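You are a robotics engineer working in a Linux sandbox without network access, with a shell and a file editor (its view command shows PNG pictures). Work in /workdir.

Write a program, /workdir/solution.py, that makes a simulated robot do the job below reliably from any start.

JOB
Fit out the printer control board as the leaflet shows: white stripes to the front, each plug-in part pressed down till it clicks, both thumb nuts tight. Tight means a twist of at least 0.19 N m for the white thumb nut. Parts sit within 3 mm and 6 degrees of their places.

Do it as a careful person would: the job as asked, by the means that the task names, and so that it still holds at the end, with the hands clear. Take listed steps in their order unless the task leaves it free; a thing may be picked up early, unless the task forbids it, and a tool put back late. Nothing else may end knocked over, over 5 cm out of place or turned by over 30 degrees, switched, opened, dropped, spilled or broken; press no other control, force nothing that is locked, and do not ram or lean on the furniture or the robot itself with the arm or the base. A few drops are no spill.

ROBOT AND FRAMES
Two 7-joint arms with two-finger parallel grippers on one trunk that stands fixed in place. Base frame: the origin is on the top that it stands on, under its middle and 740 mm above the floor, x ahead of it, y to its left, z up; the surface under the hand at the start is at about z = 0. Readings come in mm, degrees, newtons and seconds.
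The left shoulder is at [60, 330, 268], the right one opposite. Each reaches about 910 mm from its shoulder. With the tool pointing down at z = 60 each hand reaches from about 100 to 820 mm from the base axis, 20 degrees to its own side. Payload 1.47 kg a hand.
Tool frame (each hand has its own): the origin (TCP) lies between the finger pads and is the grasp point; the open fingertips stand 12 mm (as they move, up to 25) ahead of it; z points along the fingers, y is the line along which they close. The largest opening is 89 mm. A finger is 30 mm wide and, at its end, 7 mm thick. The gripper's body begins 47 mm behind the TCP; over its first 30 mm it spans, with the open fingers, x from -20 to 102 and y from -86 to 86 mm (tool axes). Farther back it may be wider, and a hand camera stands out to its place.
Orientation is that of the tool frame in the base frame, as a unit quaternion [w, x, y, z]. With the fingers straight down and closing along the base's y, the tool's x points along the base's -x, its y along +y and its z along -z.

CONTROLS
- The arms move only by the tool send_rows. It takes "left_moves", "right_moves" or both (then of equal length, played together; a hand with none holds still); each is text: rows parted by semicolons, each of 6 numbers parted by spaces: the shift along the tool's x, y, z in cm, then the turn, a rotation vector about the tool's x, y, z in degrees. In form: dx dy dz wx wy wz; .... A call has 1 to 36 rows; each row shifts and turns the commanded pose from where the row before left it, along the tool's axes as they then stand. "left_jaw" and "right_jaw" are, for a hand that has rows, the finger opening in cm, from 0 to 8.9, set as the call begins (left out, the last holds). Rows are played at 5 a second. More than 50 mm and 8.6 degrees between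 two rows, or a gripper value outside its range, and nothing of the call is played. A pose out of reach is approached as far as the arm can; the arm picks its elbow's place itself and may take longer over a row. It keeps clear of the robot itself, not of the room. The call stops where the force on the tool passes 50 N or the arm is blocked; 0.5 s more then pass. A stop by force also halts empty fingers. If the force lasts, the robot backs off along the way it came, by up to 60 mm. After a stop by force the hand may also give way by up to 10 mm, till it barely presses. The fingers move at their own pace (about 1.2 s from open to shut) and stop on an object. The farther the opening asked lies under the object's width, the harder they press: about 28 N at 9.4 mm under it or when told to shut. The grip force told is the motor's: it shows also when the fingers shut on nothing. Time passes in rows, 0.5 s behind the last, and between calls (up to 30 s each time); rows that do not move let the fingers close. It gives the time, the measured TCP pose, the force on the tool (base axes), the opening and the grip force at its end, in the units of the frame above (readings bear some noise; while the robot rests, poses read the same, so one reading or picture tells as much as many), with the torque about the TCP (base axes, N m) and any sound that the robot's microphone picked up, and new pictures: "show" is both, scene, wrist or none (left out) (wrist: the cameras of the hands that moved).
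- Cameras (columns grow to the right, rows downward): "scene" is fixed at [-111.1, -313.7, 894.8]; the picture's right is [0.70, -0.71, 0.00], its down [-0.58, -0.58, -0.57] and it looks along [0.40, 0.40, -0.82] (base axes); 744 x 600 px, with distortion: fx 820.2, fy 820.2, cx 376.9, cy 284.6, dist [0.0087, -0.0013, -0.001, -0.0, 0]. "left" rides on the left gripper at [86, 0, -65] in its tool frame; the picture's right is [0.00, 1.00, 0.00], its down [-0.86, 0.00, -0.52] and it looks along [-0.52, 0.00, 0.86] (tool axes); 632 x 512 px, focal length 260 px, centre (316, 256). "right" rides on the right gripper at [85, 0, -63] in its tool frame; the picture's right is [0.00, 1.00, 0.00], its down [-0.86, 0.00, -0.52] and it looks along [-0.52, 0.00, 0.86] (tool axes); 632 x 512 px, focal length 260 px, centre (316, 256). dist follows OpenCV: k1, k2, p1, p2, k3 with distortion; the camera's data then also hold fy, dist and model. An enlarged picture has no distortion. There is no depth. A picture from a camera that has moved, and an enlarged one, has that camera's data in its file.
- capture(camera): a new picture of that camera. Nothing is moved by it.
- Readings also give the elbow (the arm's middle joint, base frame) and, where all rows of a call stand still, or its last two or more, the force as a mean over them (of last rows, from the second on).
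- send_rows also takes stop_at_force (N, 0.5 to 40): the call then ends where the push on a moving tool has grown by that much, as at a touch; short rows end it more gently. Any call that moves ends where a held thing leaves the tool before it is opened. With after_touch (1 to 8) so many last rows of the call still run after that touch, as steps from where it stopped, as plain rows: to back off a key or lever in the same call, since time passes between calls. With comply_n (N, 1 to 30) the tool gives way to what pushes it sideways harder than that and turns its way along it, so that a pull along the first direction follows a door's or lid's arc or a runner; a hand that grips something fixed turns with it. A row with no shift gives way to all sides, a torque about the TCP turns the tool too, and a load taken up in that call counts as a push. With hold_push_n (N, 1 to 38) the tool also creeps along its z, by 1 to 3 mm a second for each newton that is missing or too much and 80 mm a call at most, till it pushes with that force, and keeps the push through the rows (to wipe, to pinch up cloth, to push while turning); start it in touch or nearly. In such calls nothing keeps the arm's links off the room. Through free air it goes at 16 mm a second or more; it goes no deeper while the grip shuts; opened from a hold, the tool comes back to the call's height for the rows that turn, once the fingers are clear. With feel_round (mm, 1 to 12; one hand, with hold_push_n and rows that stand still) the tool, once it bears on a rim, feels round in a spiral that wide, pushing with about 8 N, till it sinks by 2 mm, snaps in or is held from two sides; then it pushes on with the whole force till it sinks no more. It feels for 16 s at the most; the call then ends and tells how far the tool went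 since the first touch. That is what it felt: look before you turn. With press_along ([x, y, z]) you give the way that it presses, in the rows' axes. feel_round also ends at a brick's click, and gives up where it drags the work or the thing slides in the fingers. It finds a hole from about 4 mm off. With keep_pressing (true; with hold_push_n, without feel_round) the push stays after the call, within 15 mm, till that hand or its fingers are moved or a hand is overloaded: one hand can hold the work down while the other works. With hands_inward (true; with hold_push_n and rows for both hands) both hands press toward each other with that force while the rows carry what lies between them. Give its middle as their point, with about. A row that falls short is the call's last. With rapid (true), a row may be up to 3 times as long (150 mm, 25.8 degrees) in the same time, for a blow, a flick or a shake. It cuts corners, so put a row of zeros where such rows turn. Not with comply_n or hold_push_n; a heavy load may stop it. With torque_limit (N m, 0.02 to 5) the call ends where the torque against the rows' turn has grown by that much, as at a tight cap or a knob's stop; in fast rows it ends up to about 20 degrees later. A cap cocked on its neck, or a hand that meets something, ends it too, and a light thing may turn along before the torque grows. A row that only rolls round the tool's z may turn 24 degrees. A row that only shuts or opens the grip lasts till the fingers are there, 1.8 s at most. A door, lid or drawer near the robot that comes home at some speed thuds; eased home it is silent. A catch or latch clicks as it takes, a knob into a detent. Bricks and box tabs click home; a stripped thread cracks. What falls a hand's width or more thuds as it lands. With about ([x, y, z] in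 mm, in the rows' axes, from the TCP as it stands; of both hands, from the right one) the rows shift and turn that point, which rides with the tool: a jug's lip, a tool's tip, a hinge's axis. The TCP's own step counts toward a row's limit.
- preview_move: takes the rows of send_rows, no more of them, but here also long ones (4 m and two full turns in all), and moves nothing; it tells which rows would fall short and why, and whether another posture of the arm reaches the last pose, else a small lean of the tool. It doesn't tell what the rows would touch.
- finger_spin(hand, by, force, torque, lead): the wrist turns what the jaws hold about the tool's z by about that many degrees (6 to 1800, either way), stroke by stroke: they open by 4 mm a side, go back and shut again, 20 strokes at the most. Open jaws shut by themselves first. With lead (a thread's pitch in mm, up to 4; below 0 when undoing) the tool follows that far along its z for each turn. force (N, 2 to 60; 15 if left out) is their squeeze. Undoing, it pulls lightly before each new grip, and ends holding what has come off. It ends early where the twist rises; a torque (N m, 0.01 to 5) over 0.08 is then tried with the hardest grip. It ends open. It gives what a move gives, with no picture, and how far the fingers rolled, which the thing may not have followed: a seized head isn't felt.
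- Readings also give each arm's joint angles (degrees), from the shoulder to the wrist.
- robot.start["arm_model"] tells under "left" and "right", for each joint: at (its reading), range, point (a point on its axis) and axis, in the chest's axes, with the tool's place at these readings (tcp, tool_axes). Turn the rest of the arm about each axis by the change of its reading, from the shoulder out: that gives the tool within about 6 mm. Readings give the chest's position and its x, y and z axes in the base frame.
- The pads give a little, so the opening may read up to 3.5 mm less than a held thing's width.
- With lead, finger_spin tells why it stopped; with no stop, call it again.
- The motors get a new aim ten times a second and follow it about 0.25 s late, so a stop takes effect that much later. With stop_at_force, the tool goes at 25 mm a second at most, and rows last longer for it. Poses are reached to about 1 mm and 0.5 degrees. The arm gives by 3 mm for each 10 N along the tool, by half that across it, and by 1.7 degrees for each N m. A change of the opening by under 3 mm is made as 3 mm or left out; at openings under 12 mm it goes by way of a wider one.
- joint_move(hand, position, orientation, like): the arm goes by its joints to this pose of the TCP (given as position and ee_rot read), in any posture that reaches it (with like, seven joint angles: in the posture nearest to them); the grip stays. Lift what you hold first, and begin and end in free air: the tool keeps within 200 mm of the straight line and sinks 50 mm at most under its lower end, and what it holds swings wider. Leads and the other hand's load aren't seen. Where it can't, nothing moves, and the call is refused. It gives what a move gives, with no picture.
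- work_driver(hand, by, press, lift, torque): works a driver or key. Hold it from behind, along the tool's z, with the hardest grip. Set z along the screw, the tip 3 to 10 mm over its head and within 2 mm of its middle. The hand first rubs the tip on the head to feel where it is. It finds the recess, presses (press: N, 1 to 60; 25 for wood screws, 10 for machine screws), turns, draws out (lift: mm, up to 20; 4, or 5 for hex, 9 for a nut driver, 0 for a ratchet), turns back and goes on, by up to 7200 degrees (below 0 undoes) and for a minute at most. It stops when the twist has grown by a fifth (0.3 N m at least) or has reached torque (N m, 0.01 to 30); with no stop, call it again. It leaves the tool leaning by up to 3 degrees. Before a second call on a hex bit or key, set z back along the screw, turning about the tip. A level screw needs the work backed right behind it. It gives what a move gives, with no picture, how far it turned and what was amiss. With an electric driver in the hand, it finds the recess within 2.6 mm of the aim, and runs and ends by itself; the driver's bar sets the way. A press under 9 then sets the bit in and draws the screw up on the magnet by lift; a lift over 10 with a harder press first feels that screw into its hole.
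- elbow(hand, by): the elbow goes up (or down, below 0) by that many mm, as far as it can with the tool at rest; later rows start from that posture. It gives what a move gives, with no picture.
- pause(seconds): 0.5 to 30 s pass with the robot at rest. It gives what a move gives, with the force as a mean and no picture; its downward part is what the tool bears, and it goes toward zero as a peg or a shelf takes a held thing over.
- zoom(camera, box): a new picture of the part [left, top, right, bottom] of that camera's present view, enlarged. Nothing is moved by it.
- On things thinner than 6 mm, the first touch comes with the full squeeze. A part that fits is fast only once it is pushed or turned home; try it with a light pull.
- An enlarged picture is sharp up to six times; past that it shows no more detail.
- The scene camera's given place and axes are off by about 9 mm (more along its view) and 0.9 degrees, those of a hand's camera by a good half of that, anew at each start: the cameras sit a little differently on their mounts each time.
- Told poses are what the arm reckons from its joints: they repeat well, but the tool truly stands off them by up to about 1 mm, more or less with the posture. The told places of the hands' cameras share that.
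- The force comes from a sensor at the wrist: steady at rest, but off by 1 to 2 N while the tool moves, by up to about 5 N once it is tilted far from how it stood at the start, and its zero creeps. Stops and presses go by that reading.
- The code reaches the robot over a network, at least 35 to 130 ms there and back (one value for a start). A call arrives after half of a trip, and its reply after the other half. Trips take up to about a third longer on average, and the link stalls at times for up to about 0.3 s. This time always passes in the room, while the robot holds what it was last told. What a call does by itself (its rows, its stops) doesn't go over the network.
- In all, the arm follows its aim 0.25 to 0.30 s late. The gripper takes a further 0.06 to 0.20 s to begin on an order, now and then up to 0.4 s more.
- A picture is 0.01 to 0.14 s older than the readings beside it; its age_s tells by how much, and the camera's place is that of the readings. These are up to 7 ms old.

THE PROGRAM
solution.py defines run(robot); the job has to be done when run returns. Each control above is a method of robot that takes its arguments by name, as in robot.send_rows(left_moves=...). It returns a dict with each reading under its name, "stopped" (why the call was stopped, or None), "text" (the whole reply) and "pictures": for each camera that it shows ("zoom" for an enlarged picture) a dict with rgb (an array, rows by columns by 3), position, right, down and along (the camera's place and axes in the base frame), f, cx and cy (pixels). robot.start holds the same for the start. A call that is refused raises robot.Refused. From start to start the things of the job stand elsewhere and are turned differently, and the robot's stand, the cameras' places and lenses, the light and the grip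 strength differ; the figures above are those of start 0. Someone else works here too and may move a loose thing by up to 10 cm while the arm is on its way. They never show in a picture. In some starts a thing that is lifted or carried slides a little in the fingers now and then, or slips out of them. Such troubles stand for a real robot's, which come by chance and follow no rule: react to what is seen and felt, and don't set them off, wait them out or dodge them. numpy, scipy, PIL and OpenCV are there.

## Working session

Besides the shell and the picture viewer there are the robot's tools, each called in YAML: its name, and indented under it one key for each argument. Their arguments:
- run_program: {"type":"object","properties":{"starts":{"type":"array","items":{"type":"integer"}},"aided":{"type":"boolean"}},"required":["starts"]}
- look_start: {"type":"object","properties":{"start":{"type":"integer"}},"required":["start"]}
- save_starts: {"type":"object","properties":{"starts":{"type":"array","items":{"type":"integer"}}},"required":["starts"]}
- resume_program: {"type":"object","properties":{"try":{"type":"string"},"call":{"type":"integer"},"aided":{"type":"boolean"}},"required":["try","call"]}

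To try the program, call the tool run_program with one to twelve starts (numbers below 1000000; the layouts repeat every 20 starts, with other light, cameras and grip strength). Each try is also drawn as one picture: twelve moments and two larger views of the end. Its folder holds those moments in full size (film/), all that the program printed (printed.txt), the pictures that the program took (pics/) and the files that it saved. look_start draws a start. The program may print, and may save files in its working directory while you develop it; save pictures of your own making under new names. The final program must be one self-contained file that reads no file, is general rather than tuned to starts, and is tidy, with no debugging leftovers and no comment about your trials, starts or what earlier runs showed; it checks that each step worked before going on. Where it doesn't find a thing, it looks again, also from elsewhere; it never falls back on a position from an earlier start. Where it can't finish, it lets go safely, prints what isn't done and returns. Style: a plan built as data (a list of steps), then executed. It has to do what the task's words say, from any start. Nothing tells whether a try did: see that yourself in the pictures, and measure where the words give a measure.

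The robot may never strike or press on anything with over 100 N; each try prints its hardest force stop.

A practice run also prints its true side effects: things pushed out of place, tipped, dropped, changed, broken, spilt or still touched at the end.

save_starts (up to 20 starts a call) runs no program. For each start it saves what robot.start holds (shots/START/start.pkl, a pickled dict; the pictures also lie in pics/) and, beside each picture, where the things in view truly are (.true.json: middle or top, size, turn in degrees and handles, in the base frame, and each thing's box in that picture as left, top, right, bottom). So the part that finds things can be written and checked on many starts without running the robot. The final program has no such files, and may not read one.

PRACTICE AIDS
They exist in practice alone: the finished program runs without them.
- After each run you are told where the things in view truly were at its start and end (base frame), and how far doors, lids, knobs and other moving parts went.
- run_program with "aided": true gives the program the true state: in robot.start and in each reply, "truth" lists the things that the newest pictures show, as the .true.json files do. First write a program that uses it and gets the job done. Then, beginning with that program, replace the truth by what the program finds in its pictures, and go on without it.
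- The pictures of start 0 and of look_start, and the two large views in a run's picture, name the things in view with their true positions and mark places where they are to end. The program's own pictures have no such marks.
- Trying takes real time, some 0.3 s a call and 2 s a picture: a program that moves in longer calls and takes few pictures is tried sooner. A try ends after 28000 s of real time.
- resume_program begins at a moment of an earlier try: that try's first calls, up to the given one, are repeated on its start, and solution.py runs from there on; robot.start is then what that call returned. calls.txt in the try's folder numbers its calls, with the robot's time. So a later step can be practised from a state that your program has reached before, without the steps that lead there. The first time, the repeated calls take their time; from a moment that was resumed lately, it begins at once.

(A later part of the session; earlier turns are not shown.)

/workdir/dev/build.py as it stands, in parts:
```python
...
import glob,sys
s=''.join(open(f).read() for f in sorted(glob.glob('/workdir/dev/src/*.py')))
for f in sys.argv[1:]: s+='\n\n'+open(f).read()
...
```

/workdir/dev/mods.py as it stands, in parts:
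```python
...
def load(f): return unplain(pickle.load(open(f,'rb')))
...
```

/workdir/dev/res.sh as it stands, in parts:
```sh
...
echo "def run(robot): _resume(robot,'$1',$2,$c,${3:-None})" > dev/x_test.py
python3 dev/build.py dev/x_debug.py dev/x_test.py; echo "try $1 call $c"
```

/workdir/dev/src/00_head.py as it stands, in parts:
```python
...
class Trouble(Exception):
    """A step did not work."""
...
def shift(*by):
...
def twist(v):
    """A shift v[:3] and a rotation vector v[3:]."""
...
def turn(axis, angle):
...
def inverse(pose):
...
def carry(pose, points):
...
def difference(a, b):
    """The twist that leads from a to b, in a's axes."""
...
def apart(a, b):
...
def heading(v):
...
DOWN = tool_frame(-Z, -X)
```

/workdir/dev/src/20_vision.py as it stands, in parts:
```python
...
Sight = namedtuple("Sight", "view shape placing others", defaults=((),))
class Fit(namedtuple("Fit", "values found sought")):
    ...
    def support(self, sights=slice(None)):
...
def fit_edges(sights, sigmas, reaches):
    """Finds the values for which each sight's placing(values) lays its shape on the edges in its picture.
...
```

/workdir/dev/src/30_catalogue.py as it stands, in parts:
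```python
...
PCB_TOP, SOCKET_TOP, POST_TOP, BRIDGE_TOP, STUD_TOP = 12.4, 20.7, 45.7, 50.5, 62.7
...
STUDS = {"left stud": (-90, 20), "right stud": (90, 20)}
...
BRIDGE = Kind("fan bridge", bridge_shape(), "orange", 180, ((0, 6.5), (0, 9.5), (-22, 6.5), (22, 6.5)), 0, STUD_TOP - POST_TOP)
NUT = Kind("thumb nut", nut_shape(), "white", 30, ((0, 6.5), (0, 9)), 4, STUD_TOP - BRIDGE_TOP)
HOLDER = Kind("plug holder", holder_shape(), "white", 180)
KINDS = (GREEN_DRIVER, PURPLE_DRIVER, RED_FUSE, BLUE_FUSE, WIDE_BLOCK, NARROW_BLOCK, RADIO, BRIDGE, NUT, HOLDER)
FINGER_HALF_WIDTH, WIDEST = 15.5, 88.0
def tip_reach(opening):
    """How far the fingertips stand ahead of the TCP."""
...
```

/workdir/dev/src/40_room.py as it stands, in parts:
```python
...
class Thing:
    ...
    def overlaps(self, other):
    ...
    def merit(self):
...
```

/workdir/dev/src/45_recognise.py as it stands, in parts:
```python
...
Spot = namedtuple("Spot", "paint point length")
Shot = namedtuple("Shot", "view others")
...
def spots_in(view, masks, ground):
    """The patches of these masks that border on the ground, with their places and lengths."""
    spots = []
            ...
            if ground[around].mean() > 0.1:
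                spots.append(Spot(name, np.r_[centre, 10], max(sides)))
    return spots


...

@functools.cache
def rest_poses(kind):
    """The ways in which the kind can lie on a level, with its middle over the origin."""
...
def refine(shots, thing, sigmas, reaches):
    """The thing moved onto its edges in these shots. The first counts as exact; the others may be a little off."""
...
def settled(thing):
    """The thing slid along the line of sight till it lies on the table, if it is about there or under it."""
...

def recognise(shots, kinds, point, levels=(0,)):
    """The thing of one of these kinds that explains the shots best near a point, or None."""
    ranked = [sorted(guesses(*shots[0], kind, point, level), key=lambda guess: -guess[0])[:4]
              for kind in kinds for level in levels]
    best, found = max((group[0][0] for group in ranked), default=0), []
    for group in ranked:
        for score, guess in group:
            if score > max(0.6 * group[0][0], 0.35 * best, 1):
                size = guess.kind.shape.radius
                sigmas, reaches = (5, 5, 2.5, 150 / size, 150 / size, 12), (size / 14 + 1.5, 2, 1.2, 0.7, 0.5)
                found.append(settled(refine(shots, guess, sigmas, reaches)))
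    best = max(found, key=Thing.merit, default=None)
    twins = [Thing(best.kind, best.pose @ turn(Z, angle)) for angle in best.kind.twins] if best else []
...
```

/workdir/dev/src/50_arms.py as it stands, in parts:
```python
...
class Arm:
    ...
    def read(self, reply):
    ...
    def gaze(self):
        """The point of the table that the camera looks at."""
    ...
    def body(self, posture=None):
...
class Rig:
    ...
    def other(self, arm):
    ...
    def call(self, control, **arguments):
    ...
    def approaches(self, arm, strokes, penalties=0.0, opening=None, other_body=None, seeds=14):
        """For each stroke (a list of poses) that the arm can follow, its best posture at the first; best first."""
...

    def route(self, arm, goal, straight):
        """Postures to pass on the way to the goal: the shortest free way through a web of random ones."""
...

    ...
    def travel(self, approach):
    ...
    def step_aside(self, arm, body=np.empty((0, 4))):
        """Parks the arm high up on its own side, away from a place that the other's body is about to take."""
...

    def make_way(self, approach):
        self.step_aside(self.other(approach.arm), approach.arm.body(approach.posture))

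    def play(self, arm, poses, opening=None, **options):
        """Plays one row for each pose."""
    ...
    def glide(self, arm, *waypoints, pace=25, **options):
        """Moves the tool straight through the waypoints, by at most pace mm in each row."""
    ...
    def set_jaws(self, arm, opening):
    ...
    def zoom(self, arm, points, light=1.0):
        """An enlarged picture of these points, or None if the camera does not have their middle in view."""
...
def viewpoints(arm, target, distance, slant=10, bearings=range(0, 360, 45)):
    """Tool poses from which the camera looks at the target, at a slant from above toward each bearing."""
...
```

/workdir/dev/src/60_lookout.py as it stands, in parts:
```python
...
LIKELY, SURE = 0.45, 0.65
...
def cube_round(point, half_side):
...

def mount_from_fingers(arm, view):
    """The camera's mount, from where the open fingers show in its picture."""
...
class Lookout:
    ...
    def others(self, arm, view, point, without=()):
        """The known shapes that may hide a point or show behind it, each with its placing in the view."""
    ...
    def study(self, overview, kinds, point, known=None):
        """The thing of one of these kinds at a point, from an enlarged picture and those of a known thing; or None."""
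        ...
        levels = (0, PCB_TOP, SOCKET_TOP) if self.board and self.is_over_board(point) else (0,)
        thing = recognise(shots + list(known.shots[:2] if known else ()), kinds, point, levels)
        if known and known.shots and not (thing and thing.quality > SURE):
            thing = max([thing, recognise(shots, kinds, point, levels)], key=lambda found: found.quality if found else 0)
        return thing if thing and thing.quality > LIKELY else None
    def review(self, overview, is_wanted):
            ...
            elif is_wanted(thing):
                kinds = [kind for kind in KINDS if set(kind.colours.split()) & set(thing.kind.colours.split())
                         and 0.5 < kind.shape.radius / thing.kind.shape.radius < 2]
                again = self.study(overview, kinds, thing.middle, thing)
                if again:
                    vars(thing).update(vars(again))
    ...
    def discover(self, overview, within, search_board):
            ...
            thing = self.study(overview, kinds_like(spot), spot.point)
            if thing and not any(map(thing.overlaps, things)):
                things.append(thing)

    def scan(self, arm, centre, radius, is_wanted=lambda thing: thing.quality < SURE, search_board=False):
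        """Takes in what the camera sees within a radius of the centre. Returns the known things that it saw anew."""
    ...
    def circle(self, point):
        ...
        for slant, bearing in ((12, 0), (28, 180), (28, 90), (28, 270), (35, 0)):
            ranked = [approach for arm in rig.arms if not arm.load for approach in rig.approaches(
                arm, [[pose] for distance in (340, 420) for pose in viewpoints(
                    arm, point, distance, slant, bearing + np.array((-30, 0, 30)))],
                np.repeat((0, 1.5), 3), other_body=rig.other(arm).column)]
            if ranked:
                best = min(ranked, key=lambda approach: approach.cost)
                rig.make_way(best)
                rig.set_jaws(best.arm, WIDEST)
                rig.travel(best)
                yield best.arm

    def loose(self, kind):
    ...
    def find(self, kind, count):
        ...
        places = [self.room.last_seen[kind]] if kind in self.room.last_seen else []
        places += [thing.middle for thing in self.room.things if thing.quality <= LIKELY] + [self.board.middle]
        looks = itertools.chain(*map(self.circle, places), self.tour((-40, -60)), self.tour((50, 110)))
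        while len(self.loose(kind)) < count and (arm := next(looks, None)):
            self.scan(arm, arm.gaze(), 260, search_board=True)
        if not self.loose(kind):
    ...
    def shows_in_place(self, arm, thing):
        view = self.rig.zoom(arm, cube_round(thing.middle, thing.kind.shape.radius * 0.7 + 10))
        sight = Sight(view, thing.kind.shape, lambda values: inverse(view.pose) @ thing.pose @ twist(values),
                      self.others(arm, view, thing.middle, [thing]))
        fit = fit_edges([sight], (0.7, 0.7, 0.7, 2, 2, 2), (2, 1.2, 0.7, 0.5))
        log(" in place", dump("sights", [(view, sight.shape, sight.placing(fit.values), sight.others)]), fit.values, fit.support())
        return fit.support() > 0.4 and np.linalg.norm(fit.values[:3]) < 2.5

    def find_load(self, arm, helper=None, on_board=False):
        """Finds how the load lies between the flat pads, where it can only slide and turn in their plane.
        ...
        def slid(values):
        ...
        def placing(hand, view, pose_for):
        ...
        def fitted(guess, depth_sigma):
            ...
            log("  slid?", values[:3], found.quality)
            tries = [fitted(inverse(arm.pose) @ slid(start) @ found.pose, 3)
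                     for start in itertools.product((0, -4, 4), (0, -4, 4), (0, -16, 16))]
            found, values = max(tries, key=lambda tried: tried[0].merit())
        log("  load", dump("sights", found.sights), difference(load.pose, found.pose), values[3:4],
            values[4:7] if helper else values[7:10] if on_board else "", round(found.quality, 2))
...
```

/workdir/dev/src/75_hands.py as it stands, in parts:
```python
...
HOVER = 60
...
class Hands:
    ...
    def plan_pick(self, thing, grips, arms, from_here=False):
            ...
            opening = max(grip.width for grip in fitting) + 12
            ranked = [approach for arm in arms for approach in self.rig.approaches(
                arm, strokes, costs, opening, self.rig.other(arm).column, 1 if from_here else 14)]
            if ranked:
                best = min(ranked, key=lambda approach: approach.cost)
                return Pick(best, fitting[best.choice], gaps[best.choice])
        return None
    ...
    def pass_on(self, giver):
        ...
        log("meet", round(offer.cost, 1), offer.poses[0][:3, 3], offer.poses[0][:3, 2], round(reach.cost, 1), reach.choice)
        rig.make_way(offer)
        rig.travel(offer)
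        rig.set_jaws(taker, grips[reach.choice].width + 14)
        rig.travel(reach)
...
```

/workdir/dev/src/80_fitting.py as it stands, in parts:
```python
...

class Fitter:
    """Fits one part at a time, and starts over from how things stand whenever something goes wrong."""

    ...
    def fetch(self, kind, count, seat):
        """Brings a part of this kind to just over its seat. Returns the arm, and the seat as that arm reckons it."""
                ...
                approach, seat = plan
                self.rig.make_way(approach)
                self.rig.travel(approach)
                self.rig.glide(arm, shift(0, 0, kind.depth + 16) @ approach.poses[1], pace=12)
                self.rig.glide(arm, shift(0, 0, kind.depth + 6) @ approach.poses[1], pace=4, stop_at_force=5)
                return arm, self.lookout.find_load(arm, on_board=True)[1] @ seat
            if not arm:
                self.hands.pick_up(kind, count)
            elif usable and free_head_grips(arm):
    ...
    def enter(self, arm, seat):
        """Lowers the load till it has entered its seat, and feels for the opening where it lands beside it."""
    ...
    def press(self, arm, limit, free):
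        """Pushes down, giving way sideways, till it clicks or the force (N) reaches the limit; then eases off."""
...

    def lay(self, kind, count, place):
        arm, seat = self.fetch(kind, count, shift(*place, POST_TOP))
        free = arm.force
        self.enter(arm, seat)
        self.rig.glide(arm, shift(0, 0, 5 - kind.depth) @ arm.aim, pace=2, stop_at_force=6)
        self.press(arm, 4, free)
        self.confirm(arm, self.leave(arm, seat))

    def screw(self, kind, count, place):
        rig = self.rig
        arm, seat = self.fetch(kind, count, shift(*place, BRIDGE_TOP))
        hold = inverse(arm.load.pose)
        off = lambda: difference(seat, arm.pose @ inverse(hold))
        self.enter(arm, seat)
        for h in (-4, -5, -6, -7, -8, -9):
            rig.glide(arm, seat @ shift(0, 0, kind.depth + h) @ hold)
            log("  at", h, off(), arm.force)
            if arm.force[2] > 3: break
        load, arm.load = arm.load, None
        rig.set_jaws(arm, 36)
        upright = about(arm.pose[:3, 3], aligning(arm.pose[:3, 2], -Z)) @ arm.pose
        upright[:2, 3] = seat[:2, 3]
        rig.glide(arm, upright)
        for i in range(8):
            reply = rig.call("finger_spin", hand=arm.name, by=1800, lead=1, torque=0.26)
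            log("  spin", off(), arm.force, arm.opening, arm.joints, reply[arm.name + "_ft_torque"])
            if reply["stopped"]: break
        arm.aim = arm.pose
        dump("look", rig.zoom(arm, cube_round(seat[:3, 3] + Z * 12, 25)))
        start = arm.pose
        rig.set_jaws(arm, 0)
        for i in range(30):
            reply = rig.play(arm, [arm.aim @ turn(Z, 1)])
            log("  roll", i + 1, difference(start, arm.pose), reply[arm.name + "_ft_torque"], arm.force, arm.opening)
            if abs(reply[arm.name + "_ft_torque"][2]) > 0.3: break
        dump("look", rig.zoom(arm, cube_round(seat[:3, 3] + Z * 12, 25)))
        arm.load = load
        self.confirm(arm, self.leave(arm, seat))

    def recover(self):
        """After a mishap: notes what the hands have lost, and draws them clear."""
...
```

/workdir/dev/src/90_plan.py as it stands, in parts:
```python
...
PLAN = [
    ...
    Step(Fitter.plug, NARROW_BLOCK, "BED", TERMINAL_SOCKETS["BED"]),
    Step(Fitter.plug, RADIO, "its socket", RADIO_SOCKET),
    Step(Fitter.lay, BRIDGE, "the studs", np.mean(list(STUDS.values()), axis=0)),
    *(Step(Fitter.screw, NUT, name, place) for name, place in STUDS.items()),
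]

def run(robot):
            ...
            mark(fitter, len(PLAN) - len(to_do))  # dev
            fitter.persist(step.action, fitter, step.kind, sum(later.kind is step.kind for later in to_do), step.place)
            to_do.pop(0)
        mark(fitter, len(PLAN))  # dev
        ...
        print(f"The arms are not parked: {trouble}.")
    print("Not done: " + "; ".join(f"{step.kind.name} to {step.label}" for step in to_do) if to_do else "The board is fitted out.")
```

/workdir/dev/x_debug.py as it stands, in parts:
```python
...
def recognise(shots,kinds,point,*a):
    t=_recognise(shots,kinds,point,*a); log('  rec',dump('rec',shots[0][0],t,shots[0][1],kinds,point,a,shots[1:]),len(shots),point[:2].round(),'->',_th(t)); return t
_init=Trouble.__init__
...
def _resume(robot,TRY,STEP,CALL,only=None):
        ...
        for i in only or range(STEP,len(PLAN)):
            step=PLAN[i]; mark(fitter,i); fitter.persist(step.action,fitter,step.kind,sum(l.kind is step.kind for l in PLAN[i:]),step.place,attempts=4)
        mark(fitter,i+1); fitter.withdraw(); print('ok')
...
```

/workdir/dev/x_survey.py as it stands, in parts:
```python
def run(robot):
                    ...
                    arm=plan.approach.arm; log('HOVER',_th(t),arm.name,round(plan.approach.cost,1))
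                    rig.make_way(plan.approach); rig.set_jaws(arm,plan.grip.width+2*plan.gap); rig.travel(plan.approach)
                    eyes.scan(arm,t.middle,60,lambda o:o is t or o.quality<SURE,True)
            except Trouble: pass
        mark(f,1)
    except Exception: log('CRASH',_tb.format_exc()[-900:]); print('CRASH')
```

```bash
cd /workdir && python3 - <<'E'
def sub(p,a,b,n=1):
    p='dev/src/'+p; s=open(p).read(); assert s.count(a)>=1,(p,a); open(p,'w').write(s.replace(a,b))
p='dev/src/80_fitting.py'; s=open(p).read()
a=s.index("    def lay(self"); b=s.index("    def recover(self)")
s=s[:a]+'''    def lay(self, kind, count, place):
        arm, seat = self.fetch(kind, count, shift(*place, STUD_TOP - kind.depth))
        free = arm.force
        self.enter(arm, seat)
        self.rig.glide(arm, shift(0, 0, 5 - kind.depth) @ arm.aim, pace=2, stop_at_force=6)
        self.press(arm, 4, free)
        self.confirm(arm, self.leave(arm, seat))

    def holds_twist(self, arm):
        """Rolls the shut fingers on by small steps. True once the wrist feels more than a tight nut needs."""
        rig, reading = self.rig, arm.name + "_ft_torque"
        free = rig.glide(arm, arm.aim @ turn(Z, -30 * np.sign(arm.joints[6])))[reading][2]
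        rig.set_jaws(arm, 0)
        for _ in range(12):
            torque = rig.play(arm, [arm.aim @ turn(Z, 0.7)])[reading][2] - free
            log("  twist", torque, arm.opening, arm.force)
            if torque > 1.25 * TIGHT:
                return True
        return False

    def tighten(self, kind, count, place):
        rig, stud = self.rig, carry(self.lookout.board.pose, (*place, BRIDGE_TOP))
        nut = min((thing for thing in self.room.things if thing.kind is kind), key=lambda thing: np.linalg.norm(thing.middle - stud))
        centre, opening = np.r_[nut.pose[:2, 3], stud[2] + 7.5 + tip_reach(27)], 38
        strokes = [[shift(centre + Z * height) @ turn(Z, yaw) @ DOWN for height in (HOVER, 0)] for yaw in range(0, 360, 30)]
        approach = rig.best_approach(rig.arms, strokes, opening=opening)
        if not approach:
            raise Trouble(f"the {kind.name} is out of reach")
        arm = approach.arm
        rig.get_to(approach, opening)
        rig.glide(arm, approach.poses[1], pace=6, stop_at_force=7)
        if apart(arm.pose, approach.poses[1])[0] > 2:
            raise Trouble(f"the fingers met something on their way to the {kind.name}")
        for _ in range(5):
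            stopped = rig.call("finger_spin", hand=arm.name, by=900, lead=1, torque=1.4 * TIGHT)["stopped"]
            arm.aim = arm.pose
            log("  spin", arm.pose[:3, 3] - centre, arm.joints)
            rig.glide(arm, shift(centre) @ turn(Z, heading(-arm.pose[:3, 0])) @ DOWN, opening=opening)
            if stopped:
                break
        tight = self.holds_twist(arm)
        rig.set_jaws(arm, opening)
        rig.glide(arm, shift(0, 0, HOVER) @ arm.aim, pace=12)
        if not tight:
            raise Trouble(f"the {kind.name} does not get tight")
        nut.pose[2, 3] = stud[2]
        self.confirm(arm, nut)

'''+s[b:]
open(p,'w').write(s)
sub('80_fitting.py','''class Fitter:
''','''TIGHT = 0.19  # N m


class Fitter:
''')
sub('80_fitting.py','''            self.lookout.find_load(arm, on_board=True)
        raise Trouble(f"the {kind.name} does not go in")''','''            self.lookout.find_load(arm, on_board=True)
        arm.load.quality = 0
        raise Trouble(f"the {kind.name} does not go in")''')
sub('80_fitting.py','''                self.rig.make_way(approach)
                self.rig.travel(approach)
''','''                self.rig.get_to(approach)
''')
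sub('30_catalogue.py','4, STUD_TOP - BRIDGE_TOP)','4, 5.2)')
sub('90_plan.py','''    *(Step(Fitter.screw, NUT, name, place) for name, place in STUDS.items()),
''','''    *(Step(action, NUT, name, place) for name, place in STUDS.items() for action in (Fitter.lay, Fitter.tighten)),
''')
sub('90_plan.py','''            fitter.persist(step.action, fitter, step.kind, sum(later.kind is step.kind for later in to_do), step.place)
''','''            count = sum(later[:2] == step[:2] for later in to_do)
            fitter.persist(step.action, fitter, step.kind, count, step.place)
''')
sub('90_plan.py','''    print("Not done: " + "; ".join(f"{step.kind.name} to {step.label}" for step in to_do) if to_do else "The board is fitted out.")''',
'''    undone = "; ".join(f"{step.action.__name__} {step.kind.name} ({step.label})" for step in to_do)
    print(f"Not done: {undone}." if to_do else "The board is fitted out.")''')
sub('90_plan.py','"its socket"','"front right"'); sub('90_plan.py','"the studs"','"both studs"')
sub('50_arms.py','''    def route(self, arm, goal''','''    def best_approach(self, arms, strokes, penalties=0.0, opening=None, seeds=14):
        """The best approach of any of these arms, given that the other will make way; or None."""
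        ranked = [approach for arm in arms for approach in self.approaches(
            arm, strokes, penalties, opening, self.other(arm).column, seeds)]
        return min(ranked, key=lambda approach: approach.cost, default=None)

    def route(self, arm, goal''')
sub('50_arms.py','''    def make_way(self, approach):
        self.step_aside(self.other(approach.arm), approach.arm.body(approach.posture))
''','''    def get_to(self, approach, opening=None):
        """Has the other arm make way, sets the fingers, and goes to the approach's first pose."""
        arm = approach.arm
        self.step_aside(self.other(arm), arm.body(approach.posture))
        if opening is not None:
            self.set_jaws(arm, opening)
        self.travel(approach)
''')
sub('60_lookout.py','''            ranked = [approach for arm in rig.arms if not arm.load for approach in rig.approaches(
                arm, [[pose] for distance in (340, 420) for pose in viewpoints(
                    arm, point, distance, slant, bearing + np.array((-30, 0, 30)))],
                np.repeat((0, 1.5), 3), other_body=rig.other(arm).column)]
            if ranked:
                best = min(ranked, key=lambda approach: approach.cost)
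                rig.make_way(best)
                rig.set_jaws(best.arm, WIDEST)
                rig.travel(best)
                yield best.arm
''','''            strokes = [[pose] for distance in (340, 420)
                       for pose in viewpoints(rig.arms[0], point, distance, slant, bearing + np.array((-30, 0, 30)))]
            approach = rig.best_approach([arm for arm in rig.arms if not arm.load], strokes, np.repeat((0, 1.5), 3), WIDEST)
            if approach:
                rig.get_to(approach, WIDEST)
                yield approach.arm
''')
sub('75_hands.py','''            ranked = [approach for arm in arms for approach in self.rig.approaches(
                arm, strokes, costs, opening, self.rig.other(arm).column, 1 if from_here else 14)]
            if ranked:
                best = min(ranked, key=lambda approach: approach.cost)
                return''','''            best = self.rig.best_approach(arms, strokes, costs, opening, 1 if from_here else 14)
            if best:
                return''')
sub('75_hands.py','''        rig.make_way(plan.approach)
        rig.set_jaws(arm, plan.grip.width + 2 * plan.gap)
        rig.travel(plan.approach)
''','''        rig.get_to(plan.approach, plan.grip.width + 2 * plan.gap)
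''')
sub('75_hands.py','''        rig.make_way(approach)
        rig.travel(approach)
''','''        rig.get_to(approach)
''')
sub('75_hands.py','''        rig.make_way(offer)
        rig.travel(offer)
''','''        rig.get_to(offer)
''')
# recognition
sub('45_recognise.py','''def recognise(shots, kinds, point, levels=(0,)):
    """The thing of one of these kinds that explains the shots best near a point, or None."""''','''def recognise(shots, kinds, point, levels=(0,), known=None):
    """The thing of one of these kinds that explains the shots best near a point, or None."""''')
sub('45_recognise.py','''    best, found = max((group[0][0] for group in ranked), default=0), []
    for group in ranked:
        for score, guess in group:
            if score > max(0.6 * group[0][0], 0.35 * best, 1):
                size = guess.kind.shape.radius
                sigmas, reaches = (5, 5, 2.5, 150 / size, 150 / size, 12), (size / 14 + 1.5, 2, 1.2, 0.7, 0.5)
                found.append(settled(refine(shots, guess, sigmas, reaches)))
''','''    top, found = max((group[0][0] for group in ranked), default=0), []
    likely = [guess for group in ranked for score, guess in group if score > max(0.6 * group[0][0], 0.35 * top, 1)]
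    for guess in likely + [known] * bool(known):
        size = guess.kind.shape.radius
        sigmas, reaches = (5, 5, 2.5, 150 / size, 150 / size, 12), (size / 14 + 1.5, 2, 1.2, 0.7, 0.5)
        found.append(settled(refine(shots, guess, sigmas, reaches)))
''')
sub('45_recognise.py','''    """The patches of these masks that border on the ground, with their places and lengths."""''','''    """The patches of these masks that border on the ground, with their places and lengths; longest first."""''')
sub('45_recognise.py','''                spots.append(Spot(name, np.r_[centre, 10], max(sides)))
    return spots
''','''                spots.append(Spot(name, np.r_[centre, 10], max(sides)))
    return sorted(spots, key=lambda spot: -spot.length)
''')
sub('45_recognise.py','''@functools.cache
def rest_poses''','''def lookalikes(kind):
    return [other for other in KINDS if set(other.colours.split()) & set(kind.colours.split())
            and 0.5 < other.shape.radius / kind.shape.radius < 2]


@functools.cache
def rest_poses''')
sub('60_lookout.py','''kinds, point, levels)
        if known''','''kinds, point, levels, known)
        if known''')
sub('60_lookout.py','recognise(shots, kinds, point, levels)]','recognise(shots, kinds, point, levels, known)]')
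sub('60_lookout.py','''                kinds = [kind for kind in KINDS if set(kind.colours.split()) & set(thing.kind.colours.split())
                         and 0.5 < kind.shape.radius / thing.kind.shape.radius < 2]
                again = self.study(overview, kinds, thing.middle, thing)
''','''                again = self.study(overview, lookalikes(thing.kind), thing.middle, thing)
''')
sub('60_lookout.py','''            if thing and not any(map(thing.overlaps, things)):
                things.append(thing)
''','''            rivals = [other for other in things if thing and (thing.overlaps(other) or other.overlaps(thing))]
            if thing and all(not other.fixed and other.merit() < thing.merit() for other in rivals):
                things[:] = [other for other in things if other not in rivals] + [thing]
''')
sub('60_lookout.py','is_wanted=lambda thing: thing.quality < SURE, search_board','is_wanted=is_doubtful, search_board')
sub('60_lookout.py','''def mount_from_fingers''','''def is_doubtful(thing):
    return thing.quality < SURE or len(thing.shots) < 2


def mount_from_fingers''')
sub('60_lookout.py','''        places += [thing.middle for thing in self.room.things if thing.quality <= LIKELY] + [self.board.middle]
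''','''        similar = [thing for thing in self.room.things if thing.kind in lookalikes(kind) and not thing.fixed]
        places += [thing.middle for thing in similar if is_doubtful(thing)] + [self.board.middle]
''')
sub('60_lookout.py','''            self.scan(arm, arm.gaze(), 260, search_board=True)''','''            self.scan(arm, arm.gaze(), 260, lambda thing: thing.kind in lookalikes(kind), True)''')
sub('60_lookout.py','''            tries = [fitted(inverse(arm.pose) @ slid(start) @ found.pose, 3)
                     for start in itertools.product((0, -4, 4), (0, -4, 4), (0, -16, 16))]
            found, values = max(tries, key=lambda tried: tried[0].merit())
''','''            tries += [fitted(inverse(arm.pose) @ slid(start) @ found.pose, 3)
                      for start in itertools.product((0, -4, 4), (0, -4, 4), (0, -16, 16))]
            found, values = max(tries, key=lambda tried: tried[0].merit() * tried[0].quality ** 2)
''')
a='''        view = self.rig.zoom(arm, cube_round(thing.middle, thing.kind.shape.radius * 0.7 + 10))
        sight = Sight(view, thing.kind.shape, lambda values: inverse(view.pose) @ thing.pose @ twist(values),
                      self.others(arm, view, thing.middle, [thing]))
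        fit = fit_edges([sight], (0.7, 0.7, 0.7, 2, 2, 2), (2, 1.2, 0.7, 0.5))
        log(" in place", dump("sights", [(view, sight.shape, sight.placing(fit.values), sight.others)]), fit.values, fit.support())
        return fit.support() > 0.4 and np.linalg.norm(fit.values[:3]) < 2.5
'''
b='''        """Whether the thing shows where it should be, and no better when turned round."""
        view = self.rig.zoom(arm, cube_round(thing.middle, thing.kind.shape.radius * 0.7 + 10))
        shots = [Shot(view, self.others(arm, view, thing.middle, [thing]))]
        found, *twins = (refine(shots, Thing(thing.kind, thing.pose @ turn(Z, angle)), (0.7, 0.7, 0.7, 2, 2, 2), (2, 1.2, 0.7, 0.5))
                         for angle in (0, *thing.kind.twins))
        log(" in place", dump("sights", [(view, thing.kind.shape, inverse(view.pose) @ found.pose, shots[0].others)]),
            difference(thing.pose, found.pose), [(round(t.quality, 2), round(t.weight)) for t in (found, *twins)])
        return (found.quality > 0.3 and np.linalg.norm(found.middle - thing.middle) < 2.5
                and all(twin.merit() < 1.3 * found.merit() for twin in twins))
'''
sub('60_lookout.py',a,b)
s=open('dev/x_debug.py').read().replace("sum(l.kind is step.kind for l in PLAN[i:])","sum(l[:2]==step[:2] for l in PLAN[i:])").replace("kinds,point,a,shots[1:])","kinds,point,a[:1],shots[1:],a[1:])")
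open('dev/x_debug.py','w').write(s)
s=open('dev/x_survey.py').read().replace("rig.make_way(plan.approach); rig.set_jaws(arm,plan.grip.width+2*plan.gap); rig.travel(plan.approach)","rig.get_to(plan.approach,plan.grip.width+2*plan.gap)"); open('dev/x_survey.py','w').write(s)
E
grep -n make_way dev/src/*.py; python3 dev/build.py dev/x_debug.py
```

```text
2064 lines
```

run_program:
  starts: [0,1,2,3]

```text
start 0: the program ran to its end; ended at 1434 s after 806 calls; force stops 0; side effects: none; picture: runs/023_start0/film.png
truly, at the start (base frame, mm): orange fan bridge middle [482.0, -112.0, 8.0], turned 99.0 degrees; green motor driver middle [220.0, 358.0, 7.0], turned 115.0 degrees; green motor driver middle [475.0, 210.0, 7.0], turned -136.0 degrees; green motor driver middle [197.0, 116.0, 7.0], turned 124.0 degrees; purple motor driver middle [229.0, 268.0, 7.0], turned 44.0 degrees; purple motor driver middle [331.0, 261.0, 7.0], turned 2.0 degrees; blue radio module middle [461.0, 280.0, 7.0], turned -16.0 degrees; red fuse middle [232.0, -41.0, 3.0], turned -88.0 degrees; blue fuse middle [180.0, -181.0, 3.0], turned -35.0 degrees; wide terminal block middle [350.0, -211.0, 6.0], turned -106.0 degrees; narrow terminal block middle [289.0, 41.0, 6.0], turned 67.0 degrees; white thumb nut middle [474.0, 41.0, 8.0], turned -113.0 degrees; white thumb nut middle [372.0, -80.0, 8.0], turned -63.0 degrees; white plug holder middle [290.0, -120.0, 5.0], turned -90.0 degrees; clogged drive shaft middle [305.0, -330.0, 39.0], turned -90.0 degrees; orange shaft holder middle [305.0, -330.0, 8.0], turned -90.0 degrees
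truly, at the end (base frame, mm): orange fan bridge middle [375.0, 80.0, 54.0], turned 90.0 degrees; green motor driver middle [375.0, 80.0, 27.0], turned -90.0 degrees; blue radio module middle [328.0, 20.0, 23.0], turned -91.0 degrees; red fuse middle [328.0, 143.0, 24.0], turned 90.0 degrees; blue fuse middle [328.0, 114.0, 24.0], turned 90.0 degrees; wide terminal block middle [328.0, 83.0, 25.0], turned -90.0 degrees; narrow terminal block middle [328.0, 56.0, 25.0], turned -90.0 degrees; white thumb nut middle [375.0, 170.0, 58.0], turned -129.0 degrees; white thumb nut middle [375.0, -10.0, 58.0], turned -67.0 degrees; teal filament spool middle [365.0, 435.0, 84.0], turned 0.0 degrees; black thumb nut middle [290.0, -438.0, 64.0], turned -90.0 degrees; small white gear middle [331.0, -500.0, 67.0], turned 0.0 degrees; big white gear middle [290.0, -500.0, 69.0], turned -90.0 degrees; green bearing cover middle [290.0, -500.0, 51.0], turned -90.0 degrees; clogged drive shaft middle [305.0, -330.0, 39.0], turned -90.0 degrees; ball bearing middle [324.0, 535.0, 15.0], turned -90.0 degrees
The board is fitted out.

start 1: the program ran to its end; ended at 1478 s after 792 calls; force stops 0; side effects: none; picture: runs/023_start1/film.png
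truly, at the start (base frame, mm): orange fan bridge middle [469.0, -13.0, 8.0], turned -88.0 degrees; green motor driver middle [243.0, 157.0, 7.0], turned 103.0 degrees; green motor driver middle [374.0, 198.0, 9.0], turned 0.0 degrees; green motor driver middle [228.0, 24.0, 7.0], turned 84.0 degrees; purple motor driver middle [202.0, 110.0, 7.0], turned 134.0 degrees; purple motor driver middle [470.0, 191.0, 7.0], turned 54.0 degrees; blue radio module middle [242.0, 265.0, 7.0], turned 31.0 degrees; red fuse middle [367.0, -50.0, 4.0], turned 6.0 degrees; blue fuse middle [459.0, -234.0, 3.0], turned -98.0 degrees; wide terminal block middle [380.0, -256.0, 6.0], turned 167.0 degrees; narrow terminal block middle [410.0, -209.0, 6.0], turned 59.0 degrees; white thumb nut middle [401.0, -97.0, 8.0], turned -85.0 degrees; white thumb nut middle [353.0, -138.0, 8.0], turned -77.0 degrees; teal filament spool middle [365.0, 435.0, 84.0], turned 0.0 degrees; leaflet middle [619.0, -7.0, 133.0], turned -87.0 degrees; white plug holder middle [290.0, -120.0, 5.0], turned -90.0 degrees
truly, at the end (base frame, mm): orange fan bridge middle [375.0, 81.0, 54.0], turned -90.0 degrees; blue radio module middle [328.0, 20.0, 23.0], turned -90.0 degrees; red fuse middle [328.0, 144.0, 24.0], turned 90.0 degrees; blue fuse middle [328.0, 114.0, 24.0], turned 90.0 degrees; wide terminal block middle [328.0, 83.0, 25.0], turned -90.0 degrees; narrow terminal block middle [328.0, 56.0, 25.0], turned -90.0 degrees; white thumb nut middle [375.0, -10.0, 58.0], turned -98.0 degrees; white thumb nut middle [375.0, 170.0, 58.0], turned -71.0 degrees; teal filament spool middle [365.0, 435.0, 84.0], turned 0.0 degrees; black thumb nut middle [290.0, -438.0, 64.0], turned -90.0 degrees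; small white gear middle [331.0, -500.0, 67.0], turned 0.0 degrees; big white gear middle [290.0, -500.0, 69.0], turned -90.0 degrees; green bearing cover middle [290.0, -500.0, 51.0], turned -90.0 degrees; clogged drive shaft middle [305.0, -330.0, 39.0], turned -90.0 degrees; grey spool chock middle [365.0, 435.0, 11.0], turned -90.0 degrees; ball bearing middle [282.0, 535.0, 15.0], turned -90.0 degrees
The board is fitted out.

start 2: the program ran to its end; ended at 795 s after 537 calls; force stops 0; side effects: none; picture: runs/023_start2/film.png
truly, at the start (base frame, mm): orange fan bridge middle [425.0, -70.0, 8.0], turned -90.0 degrees; green motor driver middle [462.0, 207.0, 7.0], turned 148.0 degrees; green motor driver middle [164.0, 40.0, 7.0], turned 7.0 degrees; green motor driver middle [373.0, -41.0, 7.0], turned 85.0 degrees; purple motor driver middle [262.0, 148.0, 7.0], turned 103.0 degrees; purple motor driver middle [260.0, 53.0, 7.0], turned 116.0 degrees; blue radio module middle [388.0, 119.0, 7.0], turned -52.0 degrees; red fuse middle [179.0, -300.0, 3.0], turned -83.0 degrees; blue fuse middle [377.0, -141.0, 3.0], turned 58.0 degrees; wide terminal block middle [159.0, -115.0, 6.0], turned -164.0 degrees; narrow terminal block middle [223.0, -154.0, 6.0], turned 27.0 degrees; white thumb nut middle [413.0, -209.0, 8.0], turned 45.0 degrees; white thumb nut middle [359.0, -362.0, 8.0], turned 81.0 degrees; leaflet middle [584.0, -70.0, 133.0], turned -90.0 degrees; white plug holder middle [240.0, -270.0, 5.0], turned -90.0 degrees; teal filament spool middle [315.0, 285.0, 84.0], turned 0.0 degrees
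truly, at the end (base frame, mm): orange fan bridge middle [425.0, -70.0, 8.0], turned -90.0 degrees; green motor driver middle [463.0, -32.0, 7.0], turned -70.0 degrees; green motor driver middle [325.0, -14.0, 27.0], turned -90.0 degrees; green motor driver middle [325.0, -42.0, 27.0], turned -90.0 degrees; purple motor driver middle [262.0, 148.0, 7.0], turned 103.0 degrees; purple motor driver middle [260.0, 53.0, 7.0], turned 116.0 degrees; blue radio module middle [388.0, 119.0, 7.0], turned -52.0 degrees; red fuse middle [179.0, -300.0, 3.0], turned -83.0 degrees; blue fuse middle [377.0, -141.0, 3.0], turned 58.0 degrees; wide terminal block middle [159.0, -115.0, 6.0], turned -164.0 degrees; narrow terminal block middle [223.0, -154.0, 6.0], turned 27.0 degrees; white thumb nut middle [413.0, -209.0, 8.0], turned 45.0 degrees; white thumb nut middle [359.0, -362.0, 8.0], turned 81.0 degrees; teal filament spool middle [315.0, 285.0, 84.0], turned 0.0 degrees; black thumb nut middle [240.0, -588.0, 64.0], turned -90.0 degrees; clogged drive shaft middle [255.0, -480.0, 39.0], turned -90.0 degrees
Stopped: there is no room for the fingers at the green driver.
Not done: plug green driver (Z); plug purple driver (E0); plug purple driver (E1); plug red fuse (10 A); plug blue fuse (15 A); plug wide terminal block (POWER); plug narrow terminal block (BED); plug radio module (front right); lay fan bridge (both studs); lay thumb nut (left stud); tighten thumb nut (left stud); lay thumb nut (right stud); tighten thumb nut (right stud).

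start 3: the program ran to its end; ended at 1280 s after 881 calls; force stops 0; side effects: none; picture: runs/023_start3/film.png
truly, at the start (base frame, mm): orange fan bridge middle [476.0, 60.0, 8.0], turned -79.0 degrees; green motor driver middle [252.0, 32.0, 7.0], turned -168.0 degrees; green motor driver middle [498.0, 280.0, 7.0], turned 67.0 degrees; green motor driver middle [249.0, 246.0, 7.0], turned 155.0 degrees; purple motor driver middle [389.0, 167.0, 7.0], turned 15.0 degrees; purple motor driver middle [459.0, -148.0, 7.0], turned 95.0 degrees; blue radio module middle [122.0, 41.0, 7.0], turned 9.0 degrees; red fuse middle [271.0, 107.0, 3.0], turned 94.0 degrees; blue fuse middle [500.0, -97.0, 3.0], turned 104.0 degrees; wide terminal block middle [176.0, 16.0, 6.0], turned -78.0 degrees; narrow terminal block middle [519.0, -318.0, 6.0], turned -140.0 degrees; white thumb nut middle [387.0, -180.0, 8.0], turned -54.0 degrees; white thumb nut middle [381.0, -289.0, 8.0], turned -84.0 degrees; teal filament spool middle [365.0, 335.0, 84.0], turned 0.0 degrees; leaflet middle [630.0, -6.0, 133.0], turned -89.0 degrees; white plug holder middle [290.0, -220.0, 5.0], turned -90.0 degrees
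truly, at the end (base frame, mm): orange fan bridge middle [476.0, 59.0, 8.0], turned -81.0 degrees; green motor driver middle [375.0, -20.0, 27.0], turned -90.0 degrees; green motor driver middle [375.0, 36.0, 27.0], turned -90.0 degrees; green motor driver middle [375.0, 8.0, 27.0], turned -90.0 degrees; purple motor driver middle [375.0, -48.0, 27.0], turned -90.0 degrees; purple motor driver middle [375.0, -76.0, 27.0], turned -90.0 degrees; blue radio module middle [328.0, -80.0, 23.0], turned -90.0 degrees; red fuse middle [328.0, 43.0, 24.0], turned 90.0 degrees; blue fuse middle [328.0, 13.0, 25.0], turned 90.0 degrees; wide terminal block middle [328.0, -17.0, 25.0], turned -90.0 degrees; narrow terminal block middle [328.0, -44.0, 25.0], turned -90.0 degrees; white thumb nut middle [387.0, -180.0, 8.0], turned -54.0 degrees; white thumb nut middle [381.0, -289.0, 8.0], turned -84.0 degrees; teal filament spool middle [365.0, 335.0, 84.0], turned 0.0 degrees; black thumb nut middle [290.0, -538.0, 64.0], turned -90.0 degrees; small white gear middle [331.0, -600.0, 67.0], turned 0.0 degrees
Stopped: the fingers did not get a proper hold of the fan bridge.
Not done: lay fan bridge (both studs); lay thumb nut (left stud); tighten thumb nut (left stud); lay thumb nut (right stud); tighten thumb nut (right stud).
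```

```bash
cd /workdir; cat > dev/tr.sh <<'E'
#!/bin/bash
# tr.sh NNN : troubles etc. for all starts of a run
for d in runs/$1*; do echo "## $d $(grep ===== $d/log.txt | tail -1)"; awk '/=====/{s=$4} /TROUBLE|REFUSED|CRASH|slid|put down|felt|POSTURE_|thud|crack|force on the tool passed|blocked/{print "s" s, $0}' $d/log.txt | sed 's/np.float64//g; s/  */ /g; s/\[ /[/g; s/ \]/]/g; s/reply send_rows None | //' | cut -c1-${2:-150}; done
E
chmod +x dev/tr.sh; dev/tr.sh 023
```

```text
## runs/023_start0 [805 1432s] ===== 15 END cpu 228 real 973
s3 [267 306s] slid? [0.11 0.02 -0.03] 0.5735294117647058
s3 [271 315s] slid? [-0.23 0.03 -4.51] 0.4696969696969697
s3 [274 341s] felt [-2.89 -0.62 4.04 -0.13 -1.61 0.53] [0.7 -2.8 7.1]
s3 [276 342s] slid? [-0.89 0.05 -4.82] 0.813953488372093
s4 [322 405s] slid? [-0.03 0. -0.98] 0.47368421052631576
s4 [356 442s] TROUBLE the purple driver did not click
s4 [361 446s] TROUBLE the purple driver does not lie where and as it did
s4 [390 516s] put down right [220. 58.93 5.71]
s4 [440 599s] felt [0.05 0.27 1.65 1.16 0.1 -0.42] [5.4 4.6 5.5]
s5 [484 655s] felt [-0.33 0.23 3.18 -0.22 -2.37 0.21] [0.1 0.6 0.1]
s6 [531 726s] felt [-0.43 -0.34 3.52 0. 0.25 -1.16] [-0.9 -4.7 9.8]
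s8 [608 848s] slid? [0.18 0.12 -7.02] 0.923728813559322
s8 [608 848s] put down left [220. 36.65 6.54]
s8 [625 875s] TROUBLE the right arm finds no free way
s8 [651 912s] slid? [-0.04 0.01 -1.09] 0.5333333333333333
s9 [682 955s] slid? [-0.1 0.04 -1.1] 0.5555555555555556
s9 [689 982s] felt [-1.02 -0. -0.35 -0.31 0.76 -0.58] [-0.5 1.2 0.6]
s10 [705 1001s] slid? [-0.46 0. 0.47] 0.5028901734104047
## runs/023_start1 [791 1476s] ===== 15 END cpu 216 real 961
s0 [132 182s] TROUBLE the fingers did not get a proper hold of the green driver
s2 [247 355s] put down left [212.24 17.24 12.29]
s5 [416 591s] slid? [0.46 0.06 -8.25] 0.9805825242718447
s5 [416 591s] put down left [226.7 31.7 2.9]
s5 [456 666s] felt [0.96 -0.11 3.61 -0.32 0.14 0.52] [2.6 -5.8 9.6]
s6 [496 730s] slid? [0.62 0.01 12.74] 0.5802469135802469
s6 [496 730s] put down right [226.7 18.3 2.9]
s6 [546 820s] felt [0.86 0.09 3.44 -0.71 0.03 0.26] [4.7 -5.8 10.3]
s9 [662 990s] felt [-0.24 0.43 1.58 0.57 -0.15 0.03] [-1. -2. 10.2]
s11 [720 1064s] slid? [0.02 0.09 0.07] 0.5974842767295597
## runs/023_start2 [352 533s] ===== 2 green driver cpu 209 real 503
s0 [149 176s] put down right [184.02 100. 9.81]
s0 [181 223s] reply joint_move stopped (left hand): the held thing left the tool; the commanded pose is now the measured one | heard: thud, thud / sto
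s0 [181 223s] TROUBLE the green driver slipped out of the fingers
s0 [241 352s] slid? [0.73 -1.1 -5.78] 0.6100217864923747
s0 [255 373s] slid? [-0.48 0.13 -10.25] 0.803921568627451
s0 [262 393s] felt [1.8 0.17 3.77 1.29 -0.99 0.58] [0.2 -1.3 0.5]
s1 [293 453s] put down right [202.76 117.24 9.81]
s2 [377 569s] TROUBLE there is no room for the fingers at the green driver
s2 [399 600s] TROUBLE there is no room for the fingers at the green driver
s2 [422 631s] TROUBLE there is no room for the fingers at the green driver
s2 [445 664s] TROUBLE there is no room for the fingers at the green driver
s2 [467 694s] TROUBLE there is no room for the fingers at the green driver
s2 [489 726s] TROUBLE there is no room for the fingers at the green driver
s2 [512 754s] TROUBLE there is no room for the fingers at the green driver
s2 [535 786s] TROUBLE there is no room for the fingers at the green driver
## runs/023_start3 [641 908s] ===== 10 fan bridge cpu 169 real 651
s0 [124 154s] TROUBLE the fingers did not get a proper hold of the green driver
s0 [154 198s] slid? [-0.09 -0.03 2.86] 0.5405405405405406
s1 [185 245s] slid? [0.22 -1.65 -9.8] 0.6084905660377359
s2 [215 283s] TROUBLE the green driver does not lie where and as it did
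s5 [402 538s] felt [0.55 -0.25 2.89 -1.17 2.52 0.1] [-0.3 -0.2 0.6]
s6 [451 616s] felt [-0.13 -0.34 2.51 -0.6 -2.98 -0.47] [3. 3.9 6.2]
s8 [523 709s] put down right [211.77 16.76 6.25]
s8 [566 776s] slid? [-0.07 0.03 -1.71] 0.5555555555555556
s9 [612 846s] put down right [220. 25. 0.3]
s9 [631 873s] slid? [0.04 0. -0.21] 0.5959595959595959
s9 [635 882s] slid? [-0.02 0.02 -0.16] 0.56
s9 [638 905s] felt [-0.6 0.44 0.28 0.01 -0.09 0.22] [1. 1.3 0.2]
s10 [655 925s] TROUBLE the fan bridge does not lie where and as it did
s10 [681 962s] TROUBLE the fan bridge does not lie where and as it did
s10 [703 999s] TROUBLE the fan bridge does not lie where and as it did
s10 [729 1035s] TROUBLE the fan bridge does not lie where and as it did
s10 [769 1092s] TROUBLE the fingers did not get a proper hold of the fan bridge
s10 [798 1138s] TROUBLE the fan bridge does not lie where and as it did
s10 [836 1207s] TROUBLE the fan bridge does not lie where and as it did
s10 [875 1269s] TROUBLE the fingers did not get a proper hold of the fan bridge
```

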